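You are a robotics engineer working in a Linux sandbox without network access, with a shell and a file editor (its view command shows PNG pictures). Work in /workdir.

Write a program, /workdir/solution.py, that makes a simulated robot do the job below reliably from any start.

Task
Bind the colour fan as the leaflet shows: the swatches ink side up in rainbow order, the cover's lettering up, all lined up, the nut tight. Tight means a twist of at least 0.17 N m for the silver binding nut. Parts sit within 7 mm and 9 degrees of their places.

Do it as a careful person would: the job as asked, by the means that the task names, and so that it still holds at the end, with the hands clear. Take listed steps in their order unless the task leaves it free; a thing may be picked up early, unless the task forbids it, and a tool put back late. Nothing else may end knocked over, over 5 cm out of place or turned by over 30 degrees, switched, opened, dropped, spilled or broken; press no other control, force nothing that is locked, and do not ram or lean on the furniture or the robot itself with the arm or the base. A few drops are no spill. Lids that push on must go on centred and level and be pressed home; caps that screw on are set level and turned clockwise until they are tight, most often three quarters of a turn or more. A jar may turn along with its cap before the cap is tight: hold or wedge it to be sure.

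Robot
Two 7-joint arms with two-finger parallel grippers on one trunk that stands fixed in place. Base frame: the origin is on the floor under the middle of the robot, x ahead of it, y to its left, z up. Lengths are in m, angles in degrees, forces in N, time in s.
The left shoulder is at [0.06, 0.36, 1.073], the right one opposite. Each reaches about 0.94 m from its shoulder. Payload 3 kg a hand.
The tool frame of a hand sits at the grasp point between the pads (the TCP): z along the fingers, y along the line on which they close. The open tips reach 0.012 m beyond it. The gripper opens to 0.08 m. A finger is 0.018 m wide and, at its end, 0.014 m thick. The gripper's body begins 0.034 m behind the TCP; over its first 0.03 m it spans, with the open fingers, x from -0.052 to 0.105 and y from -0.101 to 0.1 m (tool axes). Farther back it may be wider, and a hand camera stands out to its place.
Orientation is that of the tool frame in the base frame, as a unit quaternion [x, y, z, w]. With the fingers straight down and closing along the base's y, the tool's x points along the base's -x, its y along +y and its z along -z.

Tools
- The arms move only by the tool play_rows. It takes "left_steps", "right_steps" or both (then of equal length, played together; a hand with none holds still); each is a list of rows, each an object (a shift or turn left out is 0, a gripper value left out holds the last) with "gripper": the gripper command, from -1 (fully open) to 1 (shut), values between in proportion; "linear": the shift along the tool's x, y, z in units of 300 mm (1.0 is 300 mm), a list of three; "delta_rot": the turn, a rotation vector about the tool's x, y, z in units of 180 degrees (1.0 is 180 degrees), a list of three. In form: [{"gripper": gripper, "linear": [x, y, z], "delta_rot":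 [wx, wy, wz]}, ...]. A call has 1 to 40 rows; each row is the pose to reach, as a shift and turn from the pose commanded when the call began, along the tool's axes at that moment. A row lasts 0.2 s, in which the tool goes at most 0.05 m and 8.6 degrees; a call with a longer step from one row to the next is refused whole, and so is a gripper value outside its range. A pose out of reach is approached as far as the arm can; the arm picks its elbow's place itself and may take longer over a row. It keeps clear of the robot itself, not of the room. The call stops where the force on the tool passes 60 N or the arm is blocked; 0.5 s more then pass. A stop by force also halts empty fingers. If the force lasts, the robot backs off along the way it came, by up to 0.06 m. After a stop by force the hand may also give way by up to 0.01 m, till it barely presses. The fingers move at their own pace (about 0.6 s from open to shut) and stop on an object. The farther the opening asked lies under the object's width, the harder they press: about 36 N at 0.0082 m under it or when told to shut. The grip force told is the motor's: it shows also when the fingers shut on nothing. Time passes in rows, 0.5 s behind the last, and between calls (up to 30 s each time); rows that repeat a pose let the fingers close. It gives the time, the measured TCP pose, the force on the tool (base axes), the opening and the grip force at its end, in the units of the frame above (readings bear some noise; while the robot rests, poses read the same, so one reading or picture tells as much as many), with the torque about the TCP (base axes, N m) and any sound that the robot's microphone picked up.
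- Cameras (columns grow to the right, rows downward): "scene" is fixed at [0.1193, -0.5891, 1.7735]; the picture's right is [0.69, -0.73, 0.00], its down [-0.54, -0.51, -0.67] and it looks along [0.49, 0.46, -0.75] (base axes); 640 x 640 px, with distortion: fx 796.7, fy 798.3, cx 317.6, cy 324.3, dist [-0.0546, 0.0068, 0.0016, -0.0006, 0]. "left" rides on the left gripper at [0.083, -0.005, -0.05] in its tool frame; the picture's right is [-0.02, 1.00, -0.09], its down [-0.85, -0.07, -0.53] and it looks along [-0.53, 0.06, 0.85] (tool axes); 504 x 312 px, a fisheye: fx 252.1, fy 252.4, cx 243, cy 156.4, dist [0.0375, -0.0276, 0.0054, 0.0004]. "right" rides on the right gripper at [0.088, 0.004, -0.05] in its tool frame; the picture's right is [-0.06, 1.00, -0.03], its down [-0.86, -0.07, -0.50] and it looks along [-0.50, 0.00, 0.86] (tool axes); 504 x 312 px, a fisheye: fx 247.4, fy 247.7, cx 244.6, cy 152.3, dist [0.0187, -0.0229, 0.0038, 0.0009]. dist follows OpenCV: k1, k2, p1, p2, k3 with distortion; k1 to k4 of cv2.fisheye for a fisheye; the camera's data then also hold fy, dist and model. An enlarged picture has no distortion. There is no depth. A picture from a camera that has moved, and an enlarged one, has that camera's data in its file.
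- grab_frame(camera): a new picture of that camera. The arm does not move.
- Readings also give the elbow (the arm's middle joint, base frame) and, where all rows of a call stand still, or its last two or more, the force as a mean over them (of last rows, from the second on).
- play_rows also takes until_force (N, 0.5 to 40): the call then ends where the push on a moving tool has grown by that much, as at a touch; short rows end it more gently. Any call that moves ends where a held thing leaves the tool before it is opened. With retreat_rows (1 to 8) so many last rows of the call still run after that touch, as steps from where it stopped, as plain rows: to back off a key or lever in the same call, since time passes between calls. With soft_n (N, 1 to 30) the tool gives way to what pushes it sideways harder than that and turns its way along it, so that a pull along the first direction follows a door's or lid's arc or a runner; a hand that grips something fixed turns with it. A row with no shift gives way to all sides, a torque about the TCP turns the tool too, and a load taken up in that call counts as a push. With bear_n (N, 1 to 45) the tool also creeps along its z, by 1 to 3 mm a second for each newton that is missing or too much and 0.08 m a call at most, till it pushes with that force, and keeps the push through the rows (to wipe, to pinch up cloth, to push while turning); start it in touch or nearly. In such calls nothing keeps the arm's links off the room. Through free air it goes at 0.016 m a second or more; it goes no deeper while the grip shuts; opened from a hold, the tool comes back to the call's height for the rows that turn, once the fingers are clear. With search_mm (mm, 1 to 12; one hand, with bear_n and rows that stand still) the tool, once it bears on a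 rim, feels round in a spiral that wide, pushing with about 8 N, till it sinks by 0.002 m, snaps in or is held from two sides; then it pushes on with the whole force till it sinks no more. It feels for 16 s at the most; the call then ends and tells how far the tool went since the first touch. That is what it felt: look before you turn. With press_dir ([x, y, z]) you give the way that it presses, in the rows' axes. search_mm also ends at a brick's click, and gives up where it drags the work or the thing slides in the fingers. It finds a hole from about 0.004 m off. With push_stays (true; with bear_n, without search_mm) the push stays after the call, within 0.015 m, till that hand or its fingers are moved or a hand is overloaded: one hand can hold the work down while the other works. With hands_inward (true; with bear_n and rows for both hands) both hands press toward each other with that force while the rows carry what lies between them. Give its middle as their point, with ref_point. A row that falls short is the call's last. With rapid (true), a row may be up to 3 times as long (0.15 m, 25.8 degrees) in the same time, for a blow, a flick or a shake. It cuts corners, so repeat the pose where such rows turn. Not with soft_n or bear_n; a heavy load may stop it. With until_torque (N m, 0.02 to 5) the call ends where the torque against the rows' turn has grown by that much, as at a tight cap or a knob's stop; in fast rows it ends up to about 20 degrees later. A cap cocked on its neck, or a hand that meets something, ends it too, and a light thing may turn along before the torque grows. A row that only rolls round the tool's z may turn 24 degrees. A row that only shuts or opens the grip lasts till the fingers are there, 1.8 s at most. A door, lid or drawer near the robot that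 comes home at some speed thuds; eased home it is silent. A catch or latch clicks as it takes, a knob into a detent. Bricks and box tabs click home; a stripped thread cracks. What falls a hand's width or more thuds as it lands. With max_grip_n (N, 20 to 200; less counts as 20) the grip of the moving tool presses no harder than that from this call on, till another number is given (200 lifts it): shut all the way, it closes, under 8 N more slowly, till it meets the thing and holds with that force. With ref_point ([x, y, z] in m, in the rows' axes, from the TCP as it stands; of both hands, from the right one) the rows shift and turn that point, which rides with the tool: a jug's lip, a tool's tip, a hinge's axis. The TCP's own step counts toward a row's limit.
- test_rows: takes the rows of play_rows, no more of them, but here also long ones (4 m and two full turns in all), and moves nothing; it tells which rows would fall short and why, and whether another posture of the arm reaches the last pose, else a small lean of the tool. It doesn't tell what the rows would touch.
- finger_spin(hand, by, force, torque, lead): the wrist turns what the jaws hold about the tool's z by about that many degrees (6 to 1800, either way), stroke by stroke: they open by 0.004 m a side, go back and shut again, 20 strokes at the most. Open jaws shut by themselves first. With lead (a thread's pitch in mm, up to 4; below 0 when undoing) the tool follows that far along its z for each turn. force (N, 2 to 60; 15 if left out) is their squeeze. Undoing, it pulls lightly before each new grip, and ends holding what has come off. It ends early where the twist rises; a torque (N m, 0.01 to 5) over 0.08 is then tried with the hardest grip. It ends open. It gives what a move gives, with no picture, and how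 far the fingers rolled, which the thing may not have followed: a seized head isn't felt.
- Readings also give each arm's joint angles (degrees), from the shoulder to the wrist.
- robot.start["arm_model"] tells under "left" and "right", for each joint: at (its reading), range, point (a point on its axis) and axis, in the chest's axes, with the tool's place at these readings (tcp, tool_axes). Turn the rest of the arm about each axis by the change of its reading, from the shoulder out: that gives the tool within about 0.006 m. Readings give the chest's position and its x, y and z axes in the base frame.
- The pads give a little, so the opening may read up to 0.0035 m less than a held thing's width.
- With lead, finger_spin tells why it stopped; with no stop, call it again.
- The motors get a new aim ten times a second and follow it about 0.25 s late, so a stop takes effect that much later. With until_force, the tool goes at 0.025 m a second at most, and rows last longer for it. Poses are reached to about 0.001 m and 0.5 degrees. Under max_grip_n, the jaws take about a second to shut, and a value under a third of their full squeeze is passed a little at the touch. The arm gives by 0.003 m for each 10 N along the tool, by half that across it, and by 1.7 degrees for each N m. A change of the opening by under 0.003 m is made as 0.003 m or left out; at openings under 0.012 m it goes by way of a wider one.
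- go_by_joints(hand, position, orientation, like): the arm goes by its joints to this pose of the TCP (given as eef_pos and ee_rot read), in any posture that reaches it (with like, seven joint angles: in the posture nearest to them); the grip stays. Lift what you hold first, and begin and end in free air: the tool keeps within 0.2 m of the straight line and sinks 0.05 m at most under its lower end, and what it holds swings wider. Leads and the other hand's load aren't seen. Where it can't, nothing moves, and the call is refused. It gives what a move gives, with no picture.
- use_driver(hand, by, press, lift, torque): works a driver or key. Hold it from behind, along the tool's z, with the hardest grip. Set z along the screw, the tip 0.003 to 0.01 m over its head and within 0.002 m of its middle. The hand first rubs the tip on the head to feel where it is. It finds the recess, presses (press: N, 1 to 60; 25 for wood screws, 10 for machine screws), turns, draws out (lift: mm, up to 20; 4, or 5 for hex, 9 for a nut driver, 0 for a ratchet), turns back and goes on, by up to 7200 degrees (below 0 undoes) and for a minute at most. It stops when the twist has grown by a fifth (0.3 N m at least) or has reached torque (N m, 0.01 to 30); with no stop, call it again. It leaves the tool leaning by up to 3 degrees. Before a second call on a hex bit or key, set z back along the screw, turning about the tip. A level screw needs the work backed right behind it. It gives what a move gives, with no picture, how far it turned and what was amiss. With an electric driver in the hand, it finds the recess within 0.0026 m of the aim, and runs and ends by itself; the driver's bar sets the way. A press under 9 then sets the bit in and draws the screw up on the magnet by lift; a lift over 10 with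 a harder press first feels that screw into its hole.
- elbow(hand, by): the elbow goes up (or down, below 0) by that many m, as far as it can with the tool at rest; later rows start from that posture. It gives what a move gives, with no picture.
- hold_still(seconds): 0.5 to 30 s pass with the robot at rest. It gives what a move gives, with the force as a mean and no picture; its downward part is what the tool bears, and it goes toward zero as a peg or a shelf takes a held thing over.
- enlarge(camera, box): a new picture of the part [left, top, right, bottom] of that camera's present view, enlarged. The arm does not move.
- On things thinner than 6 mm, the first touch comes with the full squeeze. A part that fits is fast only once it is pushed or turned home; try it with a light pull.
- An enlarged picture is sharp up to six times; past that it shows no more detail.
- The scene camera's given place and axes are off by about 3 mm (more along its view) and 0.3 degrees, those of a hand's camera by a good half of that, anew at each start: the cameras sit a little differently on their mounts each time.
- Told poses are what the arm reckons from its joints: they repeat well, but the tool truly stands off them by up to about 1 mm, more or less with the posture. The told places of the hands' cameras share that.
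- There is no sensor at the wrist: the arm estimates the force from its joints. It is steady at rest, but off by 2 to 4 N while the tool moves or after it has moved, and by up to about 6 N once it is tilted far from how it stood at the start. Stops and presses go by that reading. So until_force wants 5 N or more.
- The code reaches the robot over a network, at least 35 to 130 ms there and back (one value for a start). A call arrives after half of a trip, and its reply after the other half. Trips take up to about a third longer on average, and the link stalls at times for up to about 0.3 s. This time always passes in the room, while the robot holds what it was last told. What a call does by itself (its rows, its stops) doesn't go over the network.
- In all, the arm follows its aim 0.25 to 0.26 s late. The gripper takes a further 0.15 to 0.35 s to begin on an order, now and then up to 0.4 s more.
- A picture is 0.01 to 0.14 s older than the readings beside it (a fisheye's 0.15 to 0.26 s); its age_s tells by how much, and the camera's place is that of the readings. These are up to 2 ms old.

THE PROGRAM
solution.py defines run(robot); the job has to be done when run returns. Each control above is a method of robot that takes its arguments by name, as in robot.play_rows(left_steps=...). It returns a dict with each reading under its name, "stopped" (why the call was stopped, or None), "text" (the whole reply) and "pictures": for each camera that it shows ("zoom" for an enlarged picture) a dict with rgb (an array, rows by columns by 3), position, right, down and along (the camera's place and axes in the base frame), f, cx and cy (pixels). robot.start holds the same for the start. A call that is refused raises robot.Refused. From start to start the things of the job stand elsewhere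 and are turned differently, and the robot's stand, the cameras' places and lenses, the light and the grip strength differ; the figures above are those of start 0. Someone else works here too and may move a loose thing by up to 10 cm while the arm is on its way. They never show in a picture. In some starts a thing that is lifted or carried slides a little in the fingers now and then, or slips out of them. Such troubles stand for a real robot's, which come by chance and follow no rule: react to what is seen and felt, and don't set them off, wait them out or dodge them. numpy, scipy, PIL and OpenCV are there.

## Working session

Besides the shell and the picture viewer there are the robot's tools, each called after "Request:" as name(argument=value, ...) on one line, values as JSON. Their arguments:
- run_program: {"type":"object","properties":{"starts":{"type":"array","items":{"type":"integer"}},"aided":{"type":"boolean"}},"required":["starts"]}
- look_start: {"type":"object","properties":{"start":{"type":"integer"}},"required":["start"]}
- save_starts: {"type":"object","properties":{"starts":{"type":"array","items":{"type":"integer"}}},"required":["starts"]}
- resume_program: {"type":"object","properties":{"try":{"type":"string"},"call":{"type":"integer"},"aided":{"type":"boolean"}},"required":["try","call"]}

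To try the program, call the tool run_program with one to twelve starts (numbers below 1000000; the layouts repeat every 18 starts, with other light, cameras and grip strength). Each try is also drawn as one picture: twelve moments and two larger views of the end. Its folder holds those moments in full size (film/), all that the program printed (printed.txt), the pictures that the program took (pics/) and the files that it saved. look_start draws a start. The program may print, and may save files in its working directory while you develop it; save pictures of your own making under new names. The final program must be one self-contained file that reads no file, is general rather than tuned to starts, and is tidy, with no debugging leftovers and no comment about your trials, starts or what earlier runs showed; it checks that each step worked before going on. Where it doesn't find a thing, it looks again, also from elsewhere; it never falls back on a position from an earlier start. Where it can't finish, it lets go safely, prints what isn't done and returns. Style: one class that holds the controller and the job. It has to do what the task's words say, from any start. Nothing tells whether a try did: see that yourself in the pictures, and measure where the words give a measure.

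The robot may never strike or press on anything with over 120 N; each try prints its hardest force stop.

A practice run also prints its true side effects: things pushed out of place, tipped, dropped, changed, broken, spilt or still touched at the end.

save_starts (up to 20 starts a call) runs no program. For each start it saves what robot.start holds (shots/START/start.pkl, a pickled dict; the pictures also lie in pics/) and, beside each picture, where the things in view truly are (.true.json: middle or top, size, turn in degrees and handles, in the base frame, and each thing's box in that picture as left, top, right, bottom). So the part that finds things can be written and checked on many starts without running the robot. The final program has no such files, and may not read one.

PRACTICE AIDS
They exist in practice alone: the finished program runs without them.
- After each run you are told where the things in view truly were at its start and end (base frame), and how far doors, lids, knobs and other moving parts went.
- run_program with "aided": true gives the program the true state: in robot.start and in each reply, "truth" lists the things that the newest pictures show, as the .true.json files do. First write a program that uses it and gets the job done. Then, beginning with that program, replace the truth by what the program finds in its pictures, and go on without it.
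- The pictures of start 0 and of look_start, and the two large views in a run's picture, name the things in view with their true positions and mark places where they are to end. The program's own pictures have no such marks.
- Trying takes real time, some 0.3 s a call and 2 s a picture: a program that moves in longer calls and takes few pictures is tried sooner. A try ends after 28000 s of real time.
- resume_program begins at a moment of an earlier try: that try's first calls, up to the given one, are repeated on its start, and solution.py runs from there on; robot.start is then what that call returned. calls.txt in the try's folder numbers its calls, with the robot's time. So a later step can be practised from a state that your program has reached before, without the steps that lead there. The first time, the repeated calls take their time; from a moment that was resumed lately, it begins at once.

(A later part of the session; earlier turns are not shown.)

View /workdir/view/m.png

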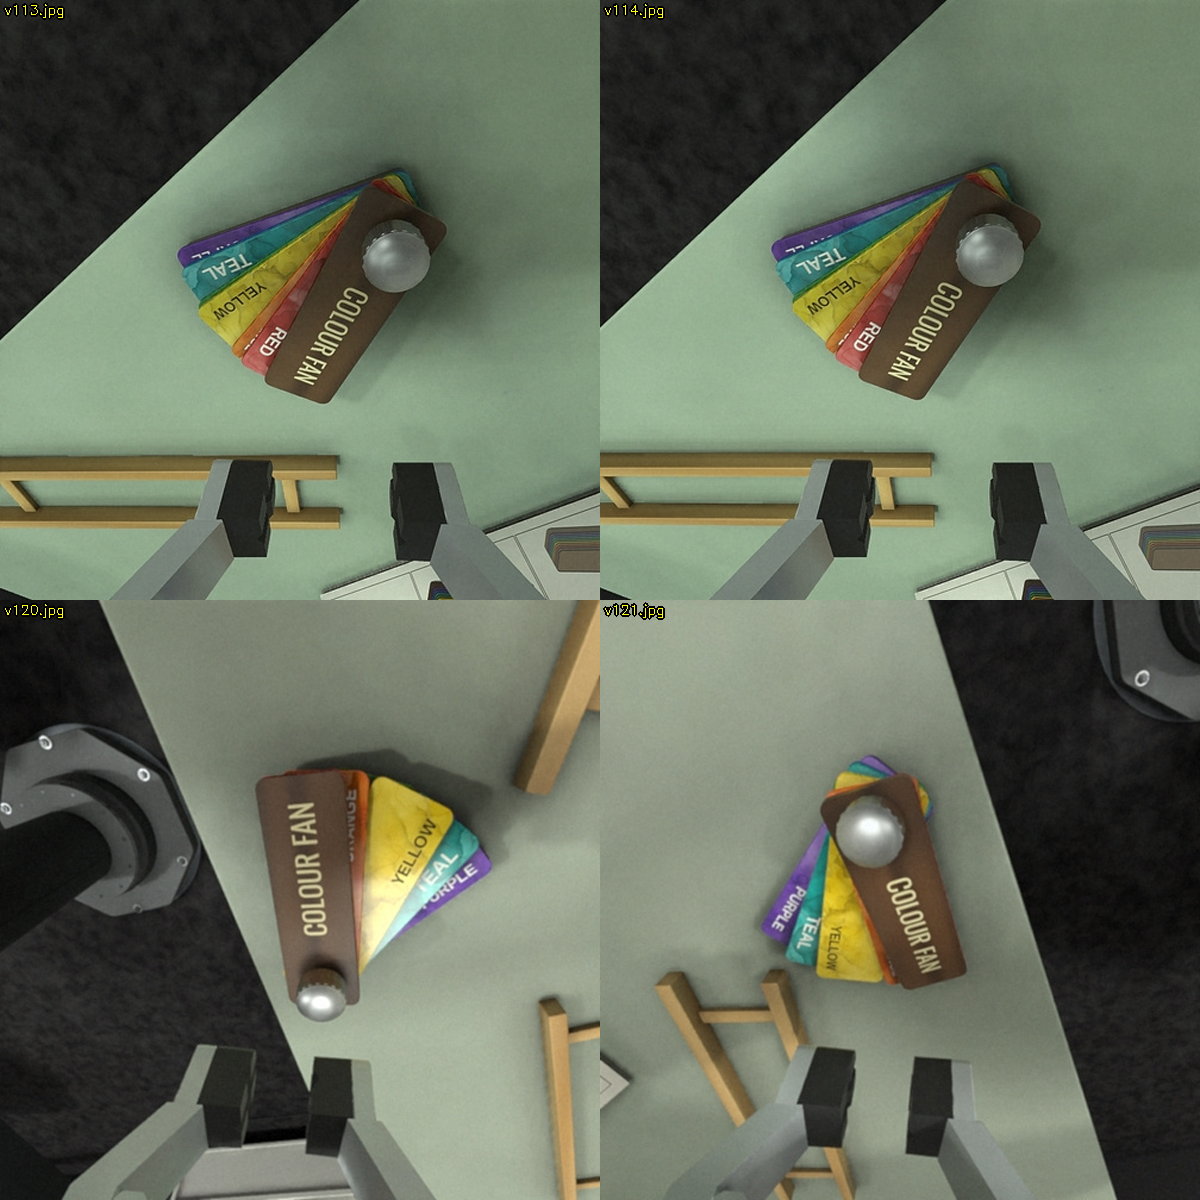

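```bash
cd /workdir && sed -n 330,640p src/f_class.py
```

```text
    def top(self):
        return self.parts[self.stacked[-1]]

    def stack_height(self):
        return sum(THICKNESS[name] for name in self.stacked) * self.scale

    def post(self):
        """The middle of the post's top."""
        return np.array([*place(self.top, [HOLE_X * self.scale, 0, 0])[:2], self.table + POST_TOP * self.scale])

    # Planning

    def obstacles(self, without):
        """Points on the tops of all that stands on the table, but for one part."""
        clouds = [self.leaflet, self.area[self.racks] + RACK_TOP * UP]
        for name in self.loose():
            if name in self.parts and name != without:
                part = self.parts[name]
                disc = np.concatenate([NUT_RADIUS * ring(16), 0.005 * ring(6)])
                clouds.append(part.p + (disc + NUT_TOP * UP) * self.scale if name == NUT else face(part) + 0.0015 * UP)
                if name == self.stacked[-1]:
                    clouds.append(self.post() + (disc + 0.014 * UP if self.nut_on else 0.006 * ring(6)))
        return np.concatenate(clouds)

    def choose_grip(self, part, grips, gaps, extra=lambda hand, pose: 0):
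        """The cheapest of some grips on a part that a hand reaches and has room for, with a gap beside each finger."""
        obstacles = self.obstacles(part.name)
        obstacles = obstacles[np.linalg.norm(obstacles - part.p, axis=1) < 0.22]
        best, lowest = None, np.inf
        for grip in sorted(grips, key=lambda grip: grip.cost):
            if grip.cost >= lowest:
                break
            pose = absolute(part, grip)
            effort, hand = min((strain(hand, pose) + extra(hand, pose) + np.linalg.norm(pose.p - SHOULDER[hand]), hand)
                               for hand in HANDS)
            effort += 2 * sum(np.linalg.norm(pose.p - failed.p) < 0.008 and pose.R[:, 1] @ failed.R[:, 1] > 0.8
                              for failed in self.failed_grips)
            for gap in gaps if effort < np.inf else ():
                opening = grip.width + 2 * gap if grip.width else 0.0
                short = max(0.0, -free_advance(pose, opening, obstacles, self.table, min(gap, 0.004)))
                cost = grip.cost + effort + (0.0018 / gap) ** 2 + 2 * (short / grip.spare) ** 2
                if short < grip.spare and cost < lowest:
                    best, lowest = changed(grip, hand=hand, opening=opening, cost=cost), cost
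        return best

    def plate_grip(self, plate, gaps=(0.004, 0.0027, 0.0016), extra=lambda hand, pose: 0):
        """The best grip on a plate that catches no other plate lying under it, or None."""
        def single(grip):
            pose = absolute(plate, grip)
            x, _, z = ((others - pose.p) @ pose.R).T
            return not np.any((np.abs(x) < 0.011) & (z < TIP + 0.002))

        names = [name for name in self.loose() if name in self.parts and name not in (plate.name, NUT)]
        others = np.concatenate([np.zeros((0, 3)), *(face(self.parts[name]) for name in names)])
        others = others[beyond(plate, others) < -0.003]
        return self.choose_grip(plate, filter(single, plate_grips(plate)), gaps, extra)

    def from_edge(self, point):
        """How far a point lies behind the table's front edge."""
        return point[0] - self.area[self.bare & (np.abs(self.area[..., 1] - point[1]) < 0.03), 0].min(initial=point[0])

    def room(self, without):
        """For each cell, how much room there is around it. The table's edge may be nearer than an obstacle."""
        free = np.ones(self.bare.shape, np.uint8)
        cells = np.round((self.obstacles(without) - self.area[0, 0])[:, :2] / CELL).astype(int)
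        free[tuple(np.clip(cells, 0, np.array(free.shape) - 1).T)] = 0
        to_obstacle, to_edge = (cv2.distanceTransform(mask, cv2.DIST_L2, 5) * CELL
                                for mask in (free, np.uint8(self.bare)))
        return np.minimum(to_obstacle, np.interp(to_edge, [0, 0.03, 0.08], [-0.03, 0.051, 0.056])).astype(np.float32)

    def cramp(self, room, pose):
        """A cost for the room that a part and the fingers beside it lack at a pose."""
        along_plate = [(-0.045, 0.05), (-0.02, 0.055), (0.01, 0.05), (0.045, 0.04)]
        needs = np.array([(0, 0.05)] if pose.name == NUT else along_plate)
        cells = (place(pose, np.outer(needs[:, 0], [1, 0, 0])) - self.area[0, 0])[:, 1::-1] / CELL
        return 200 * float(np.max(needs[:, 1] - sample(room, cells), initial=0))

    def choose_spot(self, part, headings, cost):
        """The best free place on the table for a part, by a cost of its pose there."""
        room = self.room(part.name)
        height = self.stack_height() if part.name == self.stacked[-1] else THICKNESS.get(part.name, 0) * self.scale
        poses = [frame(point + height * UP, axes, name=part.name, scale=self.scale)
                 for axes in (turn("z", yaw) for yaw in headings)
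                 for point in self.area[::3, ::3][room[::3, ::3] > 0.035]]
        best, lowest = None, np.inf
        for first, index in sorted((self.cramp(room, pose) + 2 * np.linalg.norm((pose.p - part.p)[:2]), index)
                                   for index, pose in enumerate(poses)):
            if first >= lowest:
                break
            total = first + cost(poses[index])
            if total < lowest:
                best, lowest = poses[index], total
        if best is None:
            raise Trouble(f"there is no free place for the {part.name}")
        return best

    def feed_strain(self, hand, pose):
        """How hard it is for an arm to bring parts to a stack at a pose."""
        points = [(0.045, 0, 0.055)] + [(-0.01, -0.04, 0.055), (-0.01, 0.04, 0.055)] * (not self.nut_on)
        return max(strain(hand, self.on_fan(pose, point, FLIP)) for point in points)

    def work_strain(self, pose):
        """How hard a stack at a pose is to work on. Both arms bring parts to it, then each takes one end of it."""
        holder, hold = self.tail_grip(pose)
        feeding = max(self.feed_strain(hand, pose) for hand in HANDS if hand != holder or not self.nut_on)
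        crosswise = np.degrees(np.arcsin(min(1.0, abs(pose.R[1, 0]))))
        return max(strain(holder, hold), feeding, (70 - crosswise) / 20)

    def on_fan(self, top, point, axes):
        """A pose given in the frame that lies on the table under a stack's top plate."""
        return absolute(levelled(frame([*top.p[:2], self.table], top.R)), frame(point, axes))

    def tail_grip(self, top):
        """The hand that holds the fan's free end while the nut is turned, and its pose, leaning away from the nut."""
        pose = self.on_fan(top, [0.009 - LENGTH * self.scale / 2, 0, 0.0165], DOWN @ turn("y", -20))
        return "left" if top.R[1, 0] < 0 else "right", pose

    # Taking and putting down

    def reach_for(self, part, grip):
        """Brings the open fingers just over a part. The grip counts as failed until they have shut on it."""
        self.jaws(grip.hand, grip.opening)
        self.travel(grip.hand, absolute(absolute(part, grip), frame([0, 0, -0.035], np.eye(3))))
        self.failed_grips.append(absolute(part, grip))
        return grip.hand

    def take(self, part, grip):
        """Looks at a part once more from just over it, and takes it. Gives the hand."""
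        hand = self.reach_for(part, grip)
        view = self.look(hand)
        again = fit_nut([view], part, 0.006) if part.name == NUT else self.settle([view], fit_plate([view], part))
        if again.support < (0.2 if part.name == NUT else 0.6) or np.linalg.norm(again.p - part.p) > 0.006:
            raise Trouble(f"the {part.name} is not where it was")
        self.parts[part.name] = again
        self.grasp(again, grip)
        return hand

    def grasp(self, part, grip):
        """Goes down beside a part, shuts the fingers on it and lifts it."""
        hand, pose = grip.hand, absolute(part, grip)
        self.move(hand, shifted(pose, -0.02 * pose.R[:, 2]), 0.008)
        self.feel(hand, pose, 0.002)
        if relative(self.tool(hand), pose).p[2] > grip.spare + 0.0005:
            raise Trouble(f"the fingers did not get beside the {part.name}")
        width = self.jaws(hand, max(0.0, grip.width - 0.012))
        if abs(width + 0.001 - grip.width) > 0.003:
            self.jaws(hand, grip.opening)
            raise Trouble(f"the fingers missed the {part.name}")
        self.failed_grips.pop()
        self.hold(hand, part)
        if part.name in ORDER and part.name not in self.stacked:
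            self.gauge(hand)
            self.draw_clear(hand, part)
        self.lift(hand)

    def draw_clear(self, hand, plate):
        """Draws a plate in hand away from the foot of the stack, whose upper plates may stand out over it."""
        low = face(plate)[face(plate)[:, 2] < self.top.p[2] - 0.004]
        if beyond(self.top, low).min(initial=np.inf) < 0.008:
            way = max(0.012 * ring(12), key=lambda way: beyond(self.top, low + way).min())
            self.move(hand, shifted(self.aim[hand], way + 0.003 * UP), 0.003, until_force=8)

    def gauge(self, hand):
        """Takes the parts' scale from the width of the plates that the fingers have held."""
        self.widths.append(self.opening(hand) + PAD_GIVE)
        self.scale = float(np.median(self.widths)) / WIDTH
        for part in self.parts.values():
            part.scale = self.scale

    def hold(self, hand, part):
        self.handled.add(part.name)
        self.held[hand] = changed(relative(self.tool(hand), part), width=self.opening(hand))

    def lift(self, hand):
        self.move(hand, shifted(self.aim[hand], 0.012 * UP), 0.004)
        self.rise(hand)

    def clings(self, hand, load):
        """Looks whether a plate went along with one of the fingers as they opened."""
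        view = self.look(hand)
        plate = fit_plate([view], shifted(absolute(view.tool, load), -0.002 * UP), (0.008, 0.005, 0.003, 0.002))
        return plate.support > 0.6 and abs(relative(plate, view.tool).p[1]) > 0.003

    def release(self, hand):
        """Opens the fingers and lifts them off a part. A plate that clings to one is stripped off and set straight."""
        pose, load, self.held[hand] = self.aim[hand], self.held[hand], None
        self.parts[load.name] = absolute(self.tool(hand), load)
        for tries_left in reversed(range(4)):
            self.jaws(hand, load.width + 0.01)
            if not tries_left or self.nut_on or load.width < 0.8 * WIDTH or not self.clings(hand, load):
                break
            self.feel(hand, shifted(pose, -0.009 * UP), 0.002)
            self.jaws(hand, load.width + 0.018)
            self.move(hand, pose, 0.003)
            self.jaws(hand, load.width - 0.012)
        self.move(hand, shifted(pose, 0.015 * UP), 0.005)
        self.rise(hand)

    def spot_strain(self, pose):
        """How hard it is to take a part again that lies at a pose, where tall things may be in the hand's way."""
        grip = absolute(pose, frame([-0.008, 0, TIP], FLIP))
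        obstacles = self.obstacles(pose.name)
        tall = obstacles[obstacles[:, 2] > self.table + 0.03] + GRIP_DEPTH * UP
        blocked = free_advance(grip, 0.05, tall, self.table, 0.004) < -0.001
        near_post = max(0.0, HAND_SPAN - np.linalg.norm((pose.p - self.post())[:2]))
        return 2 * min(strain(hand, grip) for hand in HANDS) + 4 * blocked + 60 * near_post

    def put_down(self, hand, spot=None):
        """Sets what a hand holds on the table: at a given spot, or nearby where it is easy to take again."""
        if spot is None:
            part = absolute(self.tool(hand), self.held[hand])
            spot = self.choose_spot(part, heading(part.R) + np.array([0, -30, 30, -60, 60]),
                                    lambda pose: 2 * strain(hand, self.holding_at(hand, pose)) + self.spot_strain(pose))
        pose = self.holding_at(hand, spot)
        self.travel(hand, shifted(pose, 0.045 * UP))
        self.feel(hand, shifted(pose, -0.005 * UP), 0.003)
        self.release(hand)

    def check_load(self, hand):
        """Looks how a part lies in the hand. Gives the view, with the part masked out."""
        view, load = self.look(hand), self.held[hand]
        part = (fit_held_nut if load.name == NUT else fit_held_plate)(view, absolute(view.tool, load))
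        if part is None:
            raise Trouble(f"the {load.name} does not lie in the hand as it should")
        self.held[hand] = changed(relative(view.tool, part), width=load.width)
        return view

    def prospect(self, plate):
        """How hard a plate would be to take at a pose, or on the table under it if nothing holds it up there."""
        flat = levelled(changed(plate, p=[*plate.p[:2], self.table + THICKNESS[plate.name] * self.scale]))
        grip = self.plate_grip(flat if beyond(flat, self.obstacles(plate.name)).min() > -0.003 else plate, (0.003,))
        return min(12, grip.cost) if grip else 12

    def outlook(self, plate, way):
        """A cost for shifting a plate: by what it would run into, and how well it could be taken then."""
        moved, obstacles = shifted(plate, way), self.obstacles(plate.name)
        start, *swept = (beyond(levelled(shifted(plate, part * way)), obstacles) for part in (0, 0.3, 0.6, 1))
        blocked = np.any((np.min(swept, axis=0) < -0.001) & (start > 0) & (obstacles[:, 2] > plate.p[2]))
        if self.from_edge(moved.p) < min(self.from_edge(plate.p), 0.13 if blocked else 0.05):
            return np.inf
        return self.prospect(moved) + 6 * blocked

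    def choose_push(self, plate):
        """The best way to drag a plate that lies flat on the table, or to push one that does not; else None."""
        flat = face(plate)[:, 2].max() < self.table + 0.006
        pushes, outlook = [], {}
        for push in (plate_drags if flat else plate_pushes)(plate):
            if tuple(push.way) not in outlook:
                outlook[tuple(push.way)] = self.outlook(plate, push.way)
            pushes.append(changed(relative(plate, push), cost=push.cost + outlook[tuple(push.way)], on_top=flat))
        return self.choose_grip(plate, pushes, (0.003, 0.001))

    def push(self, plate, push):
        hand, start = push.hand, absolute(plate, push)
        self.failed_grips.append(start)
        self.jaws(hand, 0.0)
        self.travel(hand, shifted(start, 0.025 * UP))
        if push.on_top:
            self.feel(hand, shifted(start, -0.005 * UP), 0.002)
            self.move(hand, shifted(self.aim[hand], push.way), 0.004, bear_n=6)
        else:
            if not self.feel(hand, start, 0.002):
                self.move(hand, shifted(self.aim[hand], 0.001 * UP))
            self.move(hand, shifted(self.aim[hand], push.way + 0.006 * unit(push.way)), 0.003, until_force=8)
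            self.move(hand, shifted(self.aim[hand], 0.002 * UP - 0.003 * unit(push.way)))
        self.rise(hand)

    def clearing_cost(self, plate, name):
        """A cost for carrying off a plate's neighbour: by how well that can be taken, and then the plate itself."""
        neighbour = self.parts.pop(name)
        push = self.choose_push(plate)
        cost = 4 + min(self.prospect(plate), push.cost if push else np.inf) + 5 * self.cleared.count(name)
        self.parts[name] = neighbour
        if name == NUT or name in self.stacked:
            return cost + 1 + 4 * (name in self.stacked and beyond(neighbour, plate.p) < 0)
        grip = self.plate_grip(neighbour)
        return cost + grip.cost / 2 if grip else np.inf

    def clear_away(self, plate, name):
        """Carries a plate's neighbour to a free spot."""
        def stack_cost(pose):
            too_near = max(0.0, HAND_SPAN - np.linalg.norm(mouth(pose) - plate.p))
            return min(3.0, self.work_strain(pose)) + strain(hand, self.holding_at(hand, pose)) + 60 * too_near

        self.cleared.append(name)
        if name == NUT:
            self.put_down(self.fetch_nut())
        elif name in self.stacked:
            headings = heading(self.find(name).R) + np.array([0, -15, 15])
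            hand = self.take_stack()
            self.put_down(hand, self.choose_spot(self.top, headings, stack_cost))
            self.find(name)
        else:
            neighbour = self.find(name)
            grip = self.plate_grip(neighbour)
            if grip:
                self.put_down(self.take(neighbour, grip))

    def make_room(self, plate, limit):
        """Shifts a plate or carries off what is in its way, if that costs less than a limit. Tells whether it did."""
        near = [name for name in self.loose() if name != plate.name and name in self.parts
                and np.linalg.norm(self.parts[name].p - plate.p) < 0.14]
        clearing, name = min(((self.clearing_cost(plate, name), name) for name in near), default=(np.inf, None))
        push = self.choose_push(plate)
        if push and push.cost < min(limit, clearing):
            self.push(plate, push)
        elif clearing < limit:
            self.clear_away(plate, name)
        else:
            return False
        self.failed_grips = [failed for failed in self.failed_grips if not failed.width]
```

```bash
cd /workdir && sed -n 640,890p src/f_class.py
```

```text
        self.failed_grips = [failed for failed in self.failed_grips if not failed.width]
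        return True

    def turn_over(self, giver):
        """Passes the part in hand to the other hand, which takes it from its other face. Gives that hand."""
        taker, middle = OTHER[giver], self.area[self.bare & (np.abs(self.area[..., 1]) < 0.08)]
        meeting = [min(0.69, np.median(middle[:, 0])), 0, self.table + 0.24]
        self.travel(giver, frame(meeting, turn("x", -90 * SIDE[giver]) @ DOWN))
        part, pose = (absolute(self.tool(giver), pose) for pose in counter_grip(self.held[giver], SIDE[giver]))
        self.jaws(taker, part.width + 0.018)
        self.move(taker, shifted(pose, -0.15 * pose.R[:, 2]))
        self.move(taker, pose, 0.012, settle=2)
        if abs(self.jaws(taker, part.width - 0.012) - part.width) > 0.003:
            raise Trouble(f"the other hand did not get hold of the {part.name}")
        self.held = {giver: None, taker: relative(self.tool(taker), part)}
        self.jaws(giver, part.width + 0.018)
        self.move(giver, shifted(self.aim[giver], -0.1 * self.aim[giver].R[:, 2]), 0.02)
        self.park(giver)
        self.move(taker, frame(meeting, DOWN))
        return taker

    def fetch(self, name):
        """Takes a plate so that it can go on the post, making room or setting it down for a new grip if need be."""
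        for _ in range(8):
            plate = self.find(name)
            grip = self.plate_grip(plate, extra=lambda hand, pose: 4 * (self.feed_strain(hand, self.top) > 1))
            hardness = grip.cost + 2 * sum(failed.width > 0 for failed in self.failed_grips) if grip else np.inf
            if hardness > 8 and self.make_room(plate, hardness):
                continue
            if grip is None:
                raise Trouble(f"the fingers cannot get at the {name}")
            hand = self.take(plate, grip)
            self.check_load(hand)
            if plate.face_down:
                hand = self.turn_over(hand)
            elif can_thread(self.held[hand], 0.003) and self.feed_strain(hand, self.top) <= 1:
                return hand
            self.put_down(hand)
            self.prepare_stack()
        raise Trouble(f"no good hold on the {name} was found")

    # Stacking

    def take_stack(self, extra=lambda hand, pose: 0):
        """Takes the stack by its post, or by its sides once the nut is on."""
        if self.nut_on:
            hand = self.grip_sides(np.mean(fan_spread(self.last_view, self.top, self.stacked)), extra)
            self.lift(hand)
            return hand
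        height = max(POST_TOP * self.scale - self.stack_height() - 0.003, 0.012)
        grips = round_grips(np.array([HOLE_X * self.scale, 0, height]), 2 * POST_SHAPE[0, 0] * self.scale)
        grip = self.choose_grip(self.top, grips, (0.008,), extra)
        if grip is None:
            raise Trouble("the back cover is out of reach")
        return self.take(self.top, grip)

    def place_stack(self):
        """Carries the stack to where both arms can work on it, unless it lies there already."""
        def work_cost(pose):
            return 3 * self.work_strain(pose) ** 2

        def relay_cost(pose):
            return min(9.0, work_cost(pose)) + strain(hand, self.holding_at(hand, pose))

        for allowance in (1, 2, 6, 30):
            top = self.find(self.stacked[-1])
            headings = [yaw for yaw in STACK_HEADINGS if not self.nut_on or yaw * heading(top.R) >= 0]
            spot, room = self.choose_spot(top, headings, work_cost), self.room(top.name)
            if work_cost(top) + self.cramp(room, top) < work_cost(spot) + self.cramp(room, spot) + allowance:
                self.stack_moved = False
                return
            hand = self.take_stack(lambda either, pose: min(5.0, strain(either, absolute(spot, relative(top, pose)))))
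            if strain(hand, self.holding_at(hand, spot)) > 1:
                spot = self.choose_spot(spot, [*headings, heading(top.R)], relay_cost)
            self.put_down(hand, spot)
        raise Trouble("the back cover does not stay where both arms reach it")

    def over_post(self, hand, post, height, back=0.0, across=0.0):
        """The tool pose that holds a part lined up with the stack, its hole's mouth over or beside the post."""
        load, axes = self.held[hand], levelled(self.top).R
        if not can_thread(load, 0.006):
            raise Trouble(f"the {load.name} has slid in the fingers")
        tool = axes @ load.R.T
        if angle_between(tool, self.aim[hand].R) < 1:
            tool = self.aim[hand].R
        return frame(post + axes @ [-back, across, height] - tool @ mouth(load), tool)

    def fit_post(self, views, guess, reach):
        return fit_shape(views, guess, round_outline(POST_SHAPE * self.scale, above=-0.01), (reach, reach, 0.0016))

    def sight_post(self, views):
        """Fits the stack and its post to views. Gives the post's top, or None if the stack is not there."""
        top = fit_plate(views, levelled(self.top), freedom="level")
        if top.support < 0.45:
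            return None
        self.parts[top.name] = top
        guess = place(top, [HOLE_X * self.scale, 0, POST_TOP * self.scale - self.stack_height()])
        near, far = (self.fit_post(views, guess, reach) for reach in (0.0008, 0.004))
        post = far if far.support > near.support + 0.08 else near
        if post.support > 0.45:
            return post.p
        return guess if top.support > 0.55 and post.support > 0.2 else None

    def locate_post(self, hand):
        """Looks at the post past the side of the part in hand and past its end, keeping away from the table's edge."""
        back = 0.05 if self.held[hand].name == NUT else 0.0
        self.travel(hand, self.over_post(hand, self.post(), 0.012, back, np.copysign(0.042, self.top.R[0, 1])))
        first = self.check_load(hand)
        self.move(hand, self.over_post(hand, self.post(), 0.012, max(back, 0.036)), settle=2)
        post = self.sight_post([first, self.check_load(hand)])
        if post is None:
            self.stack_moved = True
            self.rise(hand, 0.2)
            self.note([self.check_load(hand)], self.top.name)
            raise Trouble("the stack is not where it was")
        return post

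    def aim_at_post(self, hand, post):
        """Brings the hole of the part in hand just over the post's top."""
        lag = np.zeros(3)
        self.move(hand, self.over_post(hand, post, 0.012))
        for _ in range(4):
            self.move(hand, shifted(self.over_post(hand, post, 0.007), lag), 0.006)
            self.move(hand, shifted(self.over_post(hand, post, 0.0018), lag), 0.002, settle=1)
            miss = post - mouth(absolute(self.check_load(hand).tool, self.held[hand]))
            if np.linalg.norm(miss[:2]) < 0.0004:
                break
            lag = (self.aim[hand].p - self.over_post(hand, post, 0).p + 0.85 * miss) * [1, 1, 0]

    def thread(self, hand):
        """Lowers the plate in hand over the post and onto the stack."""
        for _ in range(5):
            post = self.locate_post(hand)
            self.aim_at_post(hand, post)
            free = self.feel(hand, shifted(self.aim[hand], -0.009 * UP), 0.001)
            plate = absolute(self.check_load(hand).tool, self.held[hand])
            if free and place(plate, [HOLE_X * self.scale, 0, 0])[2] < post[2] - 0.001:
                drop = plate.p[2] - self.table - self.stack_height() - THICKNESS[plate.name] * self.scale
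                self.feel(hand, shifted(self.aim[hand], -drop * UP), 0.002)
                return
            self.move(hand, shifted(self.aim[hand], 0.018 * UP), 0.003)
        raise Trouble("the hole did not go over the post")

    def prepare_stack(self):
        """Puts a stack that has moved back, and turns a top plate that lies askew toward the back cover."""
        if self.stack_moved or self.work_strain(self.top) > 1:
            self.place_stack()
        if abs(self.skew) > MAX_SKEW:
            # Each try that fails lowers the aim, since all plates are lined up in the end anyway.
            swing, self.skew = -np.clip(self.skew, -11, 11), 0.6 * self.skew
            self.release(self.grip_sides(swing))

    def on_post(self, plate):
        """Whether the last view shows the post in a plate's hole, at either of its ends."""
        for yaw in (0, 180) if plate.name in self.handled else ():
            end = changed(plate, R=plate.R @ turn("z", yaw))
            off = mouth(end) - self.post()
            needed = np.interp(np.linalg.norm(off[:2]), [0.005, 0.008, 0.11, 0.15], [0.28, 0.47, 0.5, 1.0])
            if off[2] < -0.002 and self.fit_post([self.last_view], mouth(end) - off[2] * UP, 0.0016).support > needed:
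                plate.R = end.R
                return True
        return False

    def press_down(self):
        """Strips what hangs on the post down onto the stack, with a finger on each side of the post."""
        centre = np.array([HOLE_X * self.scale, 0, TIP])
        grips = [grip for grip in round_grips(centre, 0.01) if grip.cost == 0]
        grip = self.choose_grip(shifted(self.top, 0.05 * UP), grips, (0.003,))
        if grip is None:
            raise Trouble("the post is out of reach")
        pose = absolute(self.top, grip)
        self.jaws(grip.hand, grip.opening)
        self.travel(grip.hand, shifted(pose, (self.post()[2] - self.top.p[2] + 0.003) * UP))
        self.feel(grip.hand, pose, 0.002)
        self.rise(grip.hand)

    def look_at_laid(self, hand, name):
        """Looks at a plate that was just let go over the stack."""
        self.rise(hand, 0.11)
        view = self.look(hand)
        rough = fit_plate([view], self.parts[name], (0.012, 0.008, 0.005, 0.003))
        plate = self.laid_flat([view], rough, self.stack_height() + THICKNESS[name] * self.scale)
        if plate.support < 0.5 or plate.misfit > 0.035:
            return self.find(name)
        self.parts[name] = plate
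        return plate

    def add_plate(self, name):
        """Puts one more plate on the post and checks that it lies on the stack."""
        plate = self.find(name) if name in self.handled else None
        if plate is None or not self.on_post(plate):
            self.prepare_stack()
            hand = self.fetch(name)
            self.thread(hand)
            self.release(hand)
            plate = self.look_at_laid(hand, name)
            if not self.on_post(plate):
                self.stack_moved = True
                raise Trouble(f"the {name} did not stay on the post")
        if mouth(plate)[2] > self.table + self.stack_height() + 0.005:
            self.press_down()
            raise Trouble(f"the {name} does not lie flat on the stack")
        self.skew += wrap(heading(plate.R) - heading(self.top.R))
        self.stacked.append(name)
        self.failed_grips, self.cleared = [], []

#NUT
    # The job

    def let_go(self):
        """Opens fingers that hold the fan, lifts the hands clear and puts down what they carry."""
        for hand in HANDS:
            if not self.held[hand] and self.reading[f"{hand}_grasp_force"] > 5 and self.opening(hand) > 0.004:
                self.jaws(hand, max(self.room_to_open[hand], self.opening(hand) + 0.008))
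        upper, lower = sorted(HANDS, key=lambda hand: -self.aim[hand].p[2])
        if np.linalg.norm(self.aim[upper].p - self.aim[lower].p) < 0.25:
            self.park(upper)
        for hand in (lower, upper):
            self.rise(hand)
            if self.held[hand]:
                self.put_down(hand)

    def persist(self, step, *arguments):
        """Does a step, beginning it anew when it runs into trouble. Gives the last trouble if it never works."""
        trouble = None
        for _ in range(8):
            try:
                if trouble:
                    self.let_go()
                step(*arguments)
                return None
            except Trouble as error:
                trouble = error
        return trouble

    def run(self):
        steps = [("finding the parts", self.survey), ("placing the back cover", self.place_stack),
                 *((f"adding the {name}", self.add_plate, name) for name in ORDER),
                 ("binding the fan with the nut", self.bind)]
        for index, (_, *step) in enumerate(steps):
            trouble = self.persist(*step)
            if trouble:
                print(f"Stopped because {trouble}. Not done: {', '.join(step[0] for step in steps[index:])}.")
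                break
        self.persist(self.let_go)
        for hand in HANDS:
            self.persist(self.park, hand)


def run(robot):
    FanBinder(robot).run()
```

```bash
cd /workdir && cat src/a_head.py src/e_hand.py; grep -n "def fan_spread" -A22 src/*.py; cat x_skew.py; cat build.py
```

```text
"""Binds the colour fan: seven swatches and the front cover go onto the back cover's post, then the nut."""
from contextlib import suppress
from types import SimpleNamespace

import cv2
import numpy as np
from scipy.spatial.transform import Rotation

SWATCHES = ("purple", "blue", "teal", "green", "yellow", "orange", "red")
BACK, FRONT, NUT = "back cover", "front cover", "nut"
ORDER = (*SWATCHES, FRONT)
HANDS = ("left", "right")
OTHER = {"left": "right", "right": "left"}
SIDE = {"left": 1, "right": -1}
UP = np.array([0.0, 0.0, 1.0])
FLIP = np.diag([1.0, -1.0, -1.0])
DOWN = np.diag([-1.0, 1.0, -1.0])

# The parts' shapes in m at a scale of 1; the scale itself is measured.
# A plate's frame lies in the middle of its top face, with x toward the hole or post and z up.
LENGTH, WIDTH, CORNER = 0.120, 0.040, 0.005
HOLE_X, HOLE_RADIUS = 0.044, 0.0043
THICKNESS = {**dict.fromkeys(SWATCHES, 0.003), FRONT: 0.004, BACK: 0.008}
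FAN_HEIGHT = sum(THICKNESS.values())
POST_TOP = 0.0443
POST_SHAPE = np.array([(0.004, -0.014), (0.004, -0.001), (0.0032, 0.0)])
NUT_RADIUS, NUT_RIM, NUT_TOP = 0.0125, 0.0125, 0.018
NUT_SHAPE = np.array([(0.0127, 0), (0.0127, 0.0127), (0.0107, 0.015), (0.0061, 0.0175), (0.001, 0.0183)])
# The table, the racks and the leaflet do not go with that scale.
TABLE_THICKNESS = 0.03
RACK_TOP = 0.0143
LEAFLET_LEAN = 0.72

# Edges of a black finger pad that its hand's camera sees, in the tool frame with the jaws shut.
PAD_EDGES = np.array([[(0.009, 0.0095, -0.003), (0.009, 0.0095, 0.008)],
                      [(0.009, 0.008, 0.0097), (0.009, 0.001, 0.0097)]])

# Colours against the table's: log(R/G) and log(B/G), their spread along and across
# that direction, then log brightness and its spread.
COLOURS = {
    "purple": (0.42, 0.78, 0.22, 0.07, -0.25, 0.45),
    "blue": (-0.23, 0.57, 0.17, 0.07, -0.2, 0.45),
    "teal": (-0.75, 0.12, 0.24, 0.07, -0.25, 0.45),
    "green": (-0.43, -0.45, 0.22, 0.06, -0.3, 0.45),
    "yellow": (0.16, -0.85, 0.22, 0.05, -0.1, 0.4),
    "orange": (0.49, -0.39, 0.15, 0.07, -0.15, 0.3),
    "red": (0.81, 0.08, 0.2, 0.07, -0.3, 0.45),
    "brown": (0.31, -0.10, 0.06, 0.06, -0.7, 0.3),
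    "wood": (0.25, -0.32, 0.08, 0.04, -0.15, 0.35),
    "grey": (0.07, 0.11, 0.05, 0.04, -0.3, 0.8),
    "table": (0.0, -0.001, 0.04, 0.04, -0.1, 0.35),
}
# What glare makes of a swatch's colour.
GLARE = {"orange": "brown", "yellow": "wood"}

# A plate's outline looks smaller in a picture by this part of its size.
OUTLINE_SHRINK = 0.006
# How far a fit may change a plate's place (3), turn (3) and scale, and the width of its edges in pixels.
LEEWAY = {
    "free": (0.005, 0.005, 0.003, 0.1, 0.1, 0.1, 0, 0),
    "any size": (0.005, 0.005, 0.003, 0.1, 0.1, 0.1, 0.02, 0.3),
    "level": (0.005, 0.005, 0.003, 0, 0, 0.1, 0, 0),
    "at its height": (0.005, 0.005, 0, 0, 0, 0.1, 0.02, 0.3),
}

# How far the fingertips reach beyond the grasp point, and how far aside of it the hand needs room.
TIP, HAND_SPAN = 0.012, 0.125
SHOULDER = {hand: np.array([0.06, 0.36 * SIDE[hand], 1.073]) for hand in HANDS}
# How much narrower a held thing reads.
PAD_GIVE = 0.00135
# Arm postures: at rest, and with the elbow out, which keeps the holding wrist away from the turning one.
REST_JOINTS = [-28, -14, 0, 153, 0, 41, -28]
HOLD_JOINTS = [-32, 48, 52, 112, -25, 40, -80]

# The part of the room that is searched: cell size, then the ranges of x, y and z.
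CELL = 0.003
WORK_DEPTHS, WORK_WIDTHS, WORK_HEIGHTS = (0.46, 1.12), (-0.72, 0.72), (0.66, 0.83)
TRAVEL_HEIGHT = 0.09
GRIP_DEPTH = 0.008
# Degrees by which a new plate may lie off the back cover, and the fan be spread before it is held by its end.
MAX_SKEW, MAX_SPREAD = 7, 11
STACK_HEADINGS = (96, 103, 110, 117, -96, -103, -110, -117)

# The turning hand swings this many degrees each way beside the holding one, and quickly for so many strokes at most.
HALF_STROKE, QUICK_STROKES = 35, 35
# Twists in N m: what counts as tight, where a quick and a slow stroke end, and how far a reading is commonly off.
TIGHT_TWIST, SNUG_TWIST, FULL_TWIST, TWIST_ERROR = 0.17, 0.35, 0.52, 0.09
# With this grip in N, the pads slip on the nut before it is overtightened.
NUT_GRIP = 50




def azimuth(hand, point):
    x, y, _ = point - SHOULDER[hand]
    return float(np.degrees(np.arctan2(y, x)))


def lean_and_roll(hand, pose):
    """A tool's lean as a rotation vector, its turn about the vertical, and that turn from the wrist's mid-range."""
    lean = unit(np.cross(-UP, pose.R[:, 2])) * np.arctan2(np.hypot(*pose.R[:2, 2]), -pose.R[2, 2])
    middle = azimuth(hand, pose.p) - 45 * SIDE[hand]
    twist = wrap(heading(Rotation.from_rotvec(-lean).as_matrix() @ pose.R @ DOWN) - middle)
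    return lean, middle + twist, twist


def strain(hand, pose):
    """0 for a pose that the arm reaches with ease, up to 1 at its limits, and infinite beyond them."""
    along_x, along_y, along_z = (pose.p - SHOULDER[hand]) @ pose.R
    wrist = np.hypot(np.hypot(along_x, along_y) - 0.088, along_z - 0.207)
    worst = max(0.0, (wrist - 0.675) / 0.033, (abs(lean_and_roll(hand, pose)[2]) - 154) / 18)
    return worst if worst <= 1 else np.inf


def gripper_command(opening):
    return {"gripper": float(np.clip(1 - opening / 0.04, -1, 1))}


def hand_boxes(opening):
    """The hand's parts in the tool frame: their ranges of x and of y, and how far they reach along z."""
    boxes = [(-0.026, 0.026, -0.103, 0.103, -0.031), (-0.054, 0.107, -0.021, 0.021, -0.041)]
    finger = (0.009, 0, 0.0145, TIP), (0.011, 0, 0.021, -0.006), (0.012, 0.01, 0.027, -0.015)
    for half_width, inner, outer, reach in finger:
        near, far = opening / 2 + inner, opening / 2 + outer
        boxes += [(-half_width, half_width, near, far, reach), (-half_width, half_width, -far, -near, reach)]
    return np.array(boxes)


def free_advance(pose, opening, obstacles, table, margin):
    """How far the hand could go on along its z until it meets an obstacle or the table; below 0 if it is past that."""
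    x0, x1, y0, y1, reach = hand_boxes(opening).T
    x, y, z = ((obstacles - pose.p) @ pose.R).T[..., None]
    under = (x > x0 - margin) & (x < x1 + margin) & (y > y0 - margin) & (y < y1 + margin)
    lowest = min(place(pose, np.stack([xs, ys, reach], 1))[:, 2].min() for xs in (x0, x1) for ys in (y0, y1))
    return float(np.min((z - reach)[under], initial=(table - lowest) / pose.R[2, 2]))


def mouth(part):
    """The middle of the lower rim of a part's hole."""
    return part.p if part.name == NUT else place(part, np.array([HOLE_X, 0, -THICKNESS[part.name]]) * part.scale)


def can_thread(held, leeway=0.0):
    """Whether a part lies square enough in the hand, and a plate with its hole in view."""
    in_view = held.R[0, 0] > 0.9 and 0.032 - leeway < mouth(held)[0] < 0.07 + leeway
    return tilt(held) < 7 and (in_view or held.name == NUT)


def feels_tight(twists):
    """Whether twist readings show a tight nut: by a clear stop, or by enough twist over more than a stroke."""
    earlier, later = np.array(twists[-39:-15]), twists[-15:]
    lasting = np.sum(earlier > TIGHT_TWIST + TWIST_ERROR) >= 5 and np.mean(later) > TWIST_ERROR
    return twists[-1] > FULL_TWIST or lasting


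def plate_grips(plate):
    """Ways to take a plate by its long edges, as tool poses in its frame, each with a cost."""
    half, roll = LENGTH * plate.scale / 2, np.degrees(np.arcsin(plate.R[2, 1]))
    at_lower_edge = frame(-abs(plate.R[2, 1]) * WIDTH / 2 * plate.R[2], turn("x", -roll))
    for yaw in (0, 180):
        for pitch in (0, -12, 12, -24, 24):
            axes = turn("z", yaw) @ FLIP @ turn("y", pitch)
            for along in np.linspace(0.004 - half, half - 0.004, 39):
                grip = frame([along, 0, -GRIP_DEPTH] - TIP * axes[:, 2], axes,
                             width=WIDTH * plate.scale, spare=GRIP_DEPTH - 0.0012)
                direct = can_thread(relative(absolute(plate, grip), plate))
                grip.cost = (15 * abs(along + 0.008) + abs(pitch) / 15 + 300 * max(0, abs(along) + 0.012 - half)
                             + (0 if direct else 3))
                yield grip
                if 3 < abs(roll) < 18:
                    yield changed(absolute(at_lower_edge, grip), cost=grip.cost + abs(roll) / 3)


def round_grips(centre, width, pitches=(0, -12, 12, -24, 24, -36, 36)):
    """Ways to take an upright round thing, as tool poses in the frame that its centre is given in."""
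    for yaw in range(0, 360, 15):
        for pitch in pitches:
            axes = turn("z", yaw) @ FLIP @ turn("y", pitch)
            yield frame(centre - 0.003 * axes[:, 2], axes, width=width, spare=0.002, cost=abs(pitch) / 6)


def counter_grip(load, side):
    """For a part held upside down: its pose the right way up and the other hand's, in the holding hand's frame."""
    if load.name == NUT:
        upright = changed(load, p=place(load, NUT_RIM / 2 * UP), R=load.R @ FLIP)
        return upright, frame(place(upright, 0.0145 * UP), turn("z", 90 * side) @ FLIP)
    upright = changed(load, p=place(load, -THICKNESS[load.name] * UP), R=load.R @ FLIP, face_down=not load.face_down)
    held_at = -upright.p @ upright.R[:, 0]
    free = held_at - np.copysign(0.028, held_at)
    return upright, absolute(upright, frame([free, 0, TIP - GRIP_DEPTH], FLIP if load.R[0, 0] > 0 else DOWN))


def plate_pushes(plate):
    """Ways to push a plate with shut fingers: along itself, or off what it leans on sideways."""
    edges = [([side * LENGTH / 2, 0, 0], -side * plate.R[:, 0], length)
             for side in (-1, 1) for length in (0.024, 0.05, 0.08)]
    if abs(plate.R[2, 1]) > 0.07:
        side = np.sign(plate.R[2, 1])
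        edges += [([along, side * WIDTH / 2, 0], -side * plate.R[:, 1], 0.035)
                  for along in np.arange(-0.045, 0.046, 0.0075)]
    for edge, inward, length in edges:
        way = unit(inward * [1, 1, 0])
        start = place(plate, np.array(edge) * plate.scale) - 0.015 * way + (TIP - GRIP_DEPTH) * UP
        for yaw in (0, 180):
            for pitch in (0, -15, 15, 30):
                axes = turn("z", np.degrees(np.arctan2(way[1], way[0])) + yaw) @ FLIP @ turn("y", pitch)
                yield frame(start, axes, width=0.0, spare=GRIP_DEPTH - 0.0012, way=way * length,
                            cost=abs(pitch) / 15 + 30 * (length - 0.024) + (40 * abs(edge[0]) if edge[1] else 0))


def plate_drags(plate):
    """Ways to drag a plate over the table, with shut fingers pressed on it."""
    for way in np.concatenate([length * ring(8) for length in (0.025, 0.05, 0.08)]) @ levelled(plate).R.T:
        for along in (-0.025, 0, 0.025):
            for yaw in range(0, 360, 45):
                for pitch, height in ((0, TIP), (25, TIP + 0.003)):
                    yield frame(place(plate, [along, 0, height + 0.001]), turn("z", yaw) @ FLIP @ turn("y", pitch),
                                width=0.0, spare=0.001, way=way,
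                                cost=pitch / 15 + 40 * abs(along) + 15 * np.linalg.norm(way))
src/d_find.py:126:def fan_spread(view, top, names):
src/d_find.py-127-    """The least and the greatest angle by which a plate of a stack is seen to lie off its top plate."""
src/d_find.py-128-    angles, hole, found, depth = np.arange(-70, 71), np.array([HOLE_X, 0, 0]), [0], 0.0
src/d_find.py-129-    for name in reversed(names):
src/d_find.py-130-        for side in (-1, 1):
src/d_find.py-131-            edge = lattice(np.arange(-0.095, -0.04, 0.004), side * (WIDTH / 2 + np.array([-0.001, 0.003])), [-depth])
src/d_find.py-132-            points = place(top, ([edge[:, :, 0] @ turn("z", -angle) for angle in angles] + hole) * top.scale)
src/d_find.py-133-            contrast = overhead([view], paint(changed(top, name=name)), points).mean(1) @ [1, -1]
src/d_find.py-134-            found += [angles[contrast.argmax()]] * int(contrast.max() > 0.5)
src/d_find.py-135-        depth += THICKNESS[name]
src/d_find.py-136-    return min(found), max(found)
src/d_find.py-137-
src/d_find.py-138-
src/d_find.py-139-def fit_nut(views, nut, reach):
src/d_find.py-140-    """Shifts an upright nut sideways until its rim encloses the pale dome."""
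src/d_find.py-141-    spots = nut.p + lattice(*2 * [np.arange(-reach, reach, 0.0004)], [0]).reshape(-1, 3) @ nut.R.T
src/d_find.py-142-    circles = [(size * NUT_RADIUS * ring(32) + NUT_RIM * UP) @ nut.R.T * nut.scale for size in (0.75, 0.88, 1.02, 1.15)]
src/d_find.py-143-    rims = [overhead(views, "pale", spots[:, None] + circle) for circle in circles]
src/d_find.py-144-    scores = np.mean(rims[0] + rims[1] - rims[2] - rims[3], axis=1) / 2
src/d_find.py-145-    return frame(spots[scores.argmax()], nut.R, name=NUT, scale=nut.scale, support=float(scores.max()))
src/d_find.py-146-
src/d_find.py-147-
src/d_find.py-148-def find_nut(views, area, allowed, scale):

MAX_SKEW=99
class Skewed(Dev):
    def thread(s,hand):
        super().thread(hand); n=len(s.stacked)
        if n==1: s.sign=1 if int(s.table*1e4)%2 else -1; s.k=(0.8,1.0,1.2)[int(s.table*1e5)%3]
        if n in (2,4,6,8):
            a={2:6,4:8,6:10,8:6}[n]*s.sign*s.k; c=s.post(); t=s.aim[hand]; R=turn('z',a)
            s.move(hand,shifted(t,0.002*UP)); s.move(hand,frame(c+R@(t.p-c)+0.002*UP,R@t.R),0.002); log('SKEWED',a)
    def grip_sides(s,*a):
        r=super().grip_sides(*a); s.T={}
        for h in HANDS: s.call('grab_frame',camera=h)
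        log('YAWS',[s.T[n]['yaw'] for n in s.stacked if n in s.T]); return r
def run(robot):
    d=Skewed(robot); Dev.t0+=200
    try: d.run()
    except Exception: log('CRASH',traceback.format_exc()); d.save()
    log('END',d.reading['clock'],d.stacked)
import sys
s=''.join(open(f'src/{n}.py').read() for n in('a_head','b_vision','c_round','d_find','e_hand','f_class')).replace('#NUT\n',open('src/g_nut.py').read())
open('core.py','w').write(s)
for f in sys.argv[1:]: s+=open(f).read()
compile(s,'solution.py','exec'); open('solution.py','w').write(s)
```

```bash
cd /workdir && python3 build.py && awk 'length>120' solution.py; python3 -m pyflakes solution.py 2>/dev/null; cp -r src src_v7; cat dev.py; cat rep.sh; python3 build.py dev.py
```

```text
import pickle, sys, time, traceback
LOG=open('log.txt','w')
def log(*a): print(*a,file=LOG,flush=True)
def mm(v): return '['+' '.join(f'{x*1e3:.1f}' for x in v)+']'
def show(x):
    if isinstance(x,SimpleNamespace):
        if hasattr(x,'rgb'): return f'v{x.n}'
        return f"<{getattr(x,'name','')}{mm(x.p)} h{heading(x.R):.1f} t{tilt(x):.1f}"+''.join(f" {k[:3]}={getattr(x,k):.3g}" for k in('support','misfit','cost','opening','face_down') if getattr(x,k,0))+(' '+x.hand if hasattr(x,'hand') else '')+(' way'+mm(x.way) if hasattr(x,'way') else '')+'>'
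    if isinstance(x,np.ndarray) and x.shape==(3,): return mm(x)
    if isinstance(x,(list,tuple)): return '('+','.join(map(show,x))+')'
    if isinstance(x,float): return f'{x:.4g}'
    return str(x) if isinstance(x,(str,int,bool,np.bool_,type(None))) else '.'
class Dev(FanBinder):
    troubles=0
    def __init__(s,robot):
        super().__init__(robot); s.n=0; s.calls=0; s.T={}; s.depth=0; Dev.t0=s.reading['clock']
    def call(s,control,**kw):
        if s.reading['clock']-s.t0>1150 or s.troubles>7: raise SystemError('cut off')
        s.calls+=1; r=super().call(control,**kw)
        for t in r.get('truth',[]): s.T[t['name'].replace('fan ','').replace(' swatch','').replace('silver binding ','')]=t
        if control=='enlarge': s.pic=r['pictures']['zoom']
        elif 'left_eef_pos' not in r: pass
        else:
            h=kw.get('hand') or ('left' if 'left_steps' in kw else 'right'); t=s.tool(h)
            log(' '*s.depth+f"#{s.calls} {control} {h} {mm(t.p)} y{heading(t.R@DOWN):.1f} t{tilt(t):.1f} F{r[h+'_contact_force']} Mz{r[h+'_moment'][2]} w{r[h+'_width']} g{r[h+'_grasp_force']} J{r[h+'_joint angles'][2]:.0f} @{r['clock']} {(r['stopped'] or '')[:200]}"+''.join(' SHORT '+l for l in r['text'].split('\n') if 'out of reach' in l)+""+(' TEXT '+' / '.join(l for l in r['text'].split('\n') if not l.startswith(('left_','right_','chest','clock'))) if control!='play_rows' or 'search_mm' in kw else '')+''.join(f' SOUND {v}' for k,v in r.items() if 'sound' in k or 'heard' in k or 'micro' in k))
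        return r
    def look(s,hand):
        v=super().look(hand); s.n+=1; v.n=s.n
        pic=dict(s.pic); rgb=pic.pop('rgb'); cv2.imwrite(f'v{s.n:03d}.jpg',np.asarray(rgb,np.uint8)[:,:,::-1],[cv2.IMWRITE_JPEG_QUALITY,95,cv2.IMWRITE_JPEG_SAMPLING_FACTOR,0x111111])
        with open('views.pkl','ab') as f: pickle.dump((s.n,pic,frame(v.p,v.R),v.tool,v.opening,hand,s.held[hand]),f)
        return v
    def rel(s,hand):
        s.T={}; s.call('grab_frame',camera=hand)
        if NUT in s.T and BACK in s.T: log('   REL nut',(s.T[NUT]['yaw']-s.T[BACK]['yaw'])%360,'cover',wrap(s.T['front cover']['yaw']-s.T[BACK]['yaw']),s.T[NUT]['foot_top_z'],s.T[NUT]['centre'],s.T[NUT]['tilt'],'Mz',s.reading[hand+'_moment'][2])
    def roll(s,hand,degrees,step=23.5,**k):
        r=super().roll(hand,degrees,step,**k)
        if s.opening(hand)<0.03 and (step<5 or r or k.get('max_grip_n',200)<200): s.rel(hand)
        return r
    def seat(s,hand):
        super().seat(hand); log('   SUNK',mm([s.lastpost[2]-absolute(s.tool(hand),s.held[hand]).p[2]])); s.rel(hand)
    def aim_at_post(s,hand,post):
        s.lastpost=post; super().aim_at_post(hand,post)
    def touch_cover(s,hand):
        super().touch_cover(hand); log('   TOUCHED',show(s.held[hand]))
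    def twists(s,hand,m):
        log('   STROKE',s.strokes); return super().twists(hand,m)
    def nut_gap(s,hand,m):
        r=super().nut_gap(hand,m); s.rel(hand); return r
    def survey(s):
        super().survey(); log('SURVEY',s.table,s.scale,{h:mm(e) for h,e in s.camera_error.items()},[n for n in (BACK,*ORDER,NUT) if n not in s.parts])
        if BACK in s.T: log('TRUE',s.T[BACK]['foot_top_z'][0],s.T[BACK]['size'][0]/0.12)
    def persist(s,step,*a):
        r=super().persist(step,*a); s.save(); return r
    def save(s):
        with open('states.pkl','ab') as f: pickle.dump({k:v for k,v in vars(s).items() if k not in('robot','pic','area','reading','last_view')},f)
        log('SAVED',s.calls,s.stacked[-1],round(s.scale,3))
def traced(name):
    f=getattr(Dev,name)
    def g(s,*a,**k):
        if name in OPEN: log(' '*s.depth+name.upper(),*map(show,a))
        s.depth+=1
        try: r=f(s,*a,**k)
        except Trouble as e:
            if not hasattr(e,'seen'): e.seen=1; Dev.troubles+='slip' not in str(e); log('TROUBLE',name,e,'#',s.calls,'v',s.n)
            raise
        finally: s.depth-=1
        more=''
        if name=='check_load': more=show(s.held[a[0]])
        if name[:4]=='find' and (a or [NUT])[0] in s.T: t=s.T[(a or [NUT])[0]]; more=f"true {t['centre']} {wrap(t['yaw']+180)} {t['tilt']}"
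        if name=='sight_post': more=show(s.top)+mm(place(s.top,[HOLE_X*s.scale,0,0]))
        if r is not None and not (name=='choose_grip' and sys._getframe(2).f_code.co_name in('prospect','clearing_cost')): log(' '*s.depth+name,'->',show(r),f'v{s.n}',more)
        return r
    setattr(Dev,name,g)
OPEN=('take','put_down','push','fetch','place_stack','thread','add_plate','grip_sides','seat','tighten','bind','press_down','screw','turn_over','right_nut','fetch_nut','clear_away')
for _n in OPEN+('find','find_dropped_nut','nut_gap','nut_is_on','sight_cover','choose_grip','choose_spot','check_load','sight_post','on_post','fan_comes_along','look_at_laid','clearing_cost','clings'):
    if hasattr(Dev,_n): traced(_n)
def run(robot):
    t=time.time(); d=Dev(robot)
    try: d.run()
    except Exception: log('CRASH',traceback.format_exc()); d.save()
    log('END',d.reading['clock'],round(time.time()-t),round(time.process_time()),d.stacked)
for d in runs/$1_start*; do echo "== $d"; head -1 $d/printed.txt | cut -c1-100; grep -E "SURVEY|^TRUE|TROUBLE|^END|CRASH|SOUND|Error|PUSH|clings -> True|CLEAR_AWAY|TURN_OVER|SQUARE|PRESS_DOWN|nut_gap|SHORT|SUNK|comes_along|SAVED [0-9]* red" $d/log.txt | sed "s/\['back cover.*'\(.*\)'\]/\1/; s/{'left.*}//; s/\(\.[0-9]\{4\}\)[0-9]*/\1/g; s/^ *//" | cut -c1-110 | head -${2:-16} | tr '\n' '|'; echo " putdowns $(grep -c PUT_DOWN $d/log.txt) sights $(grep -c 'sight_post' $d/log.txt)"; done
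```

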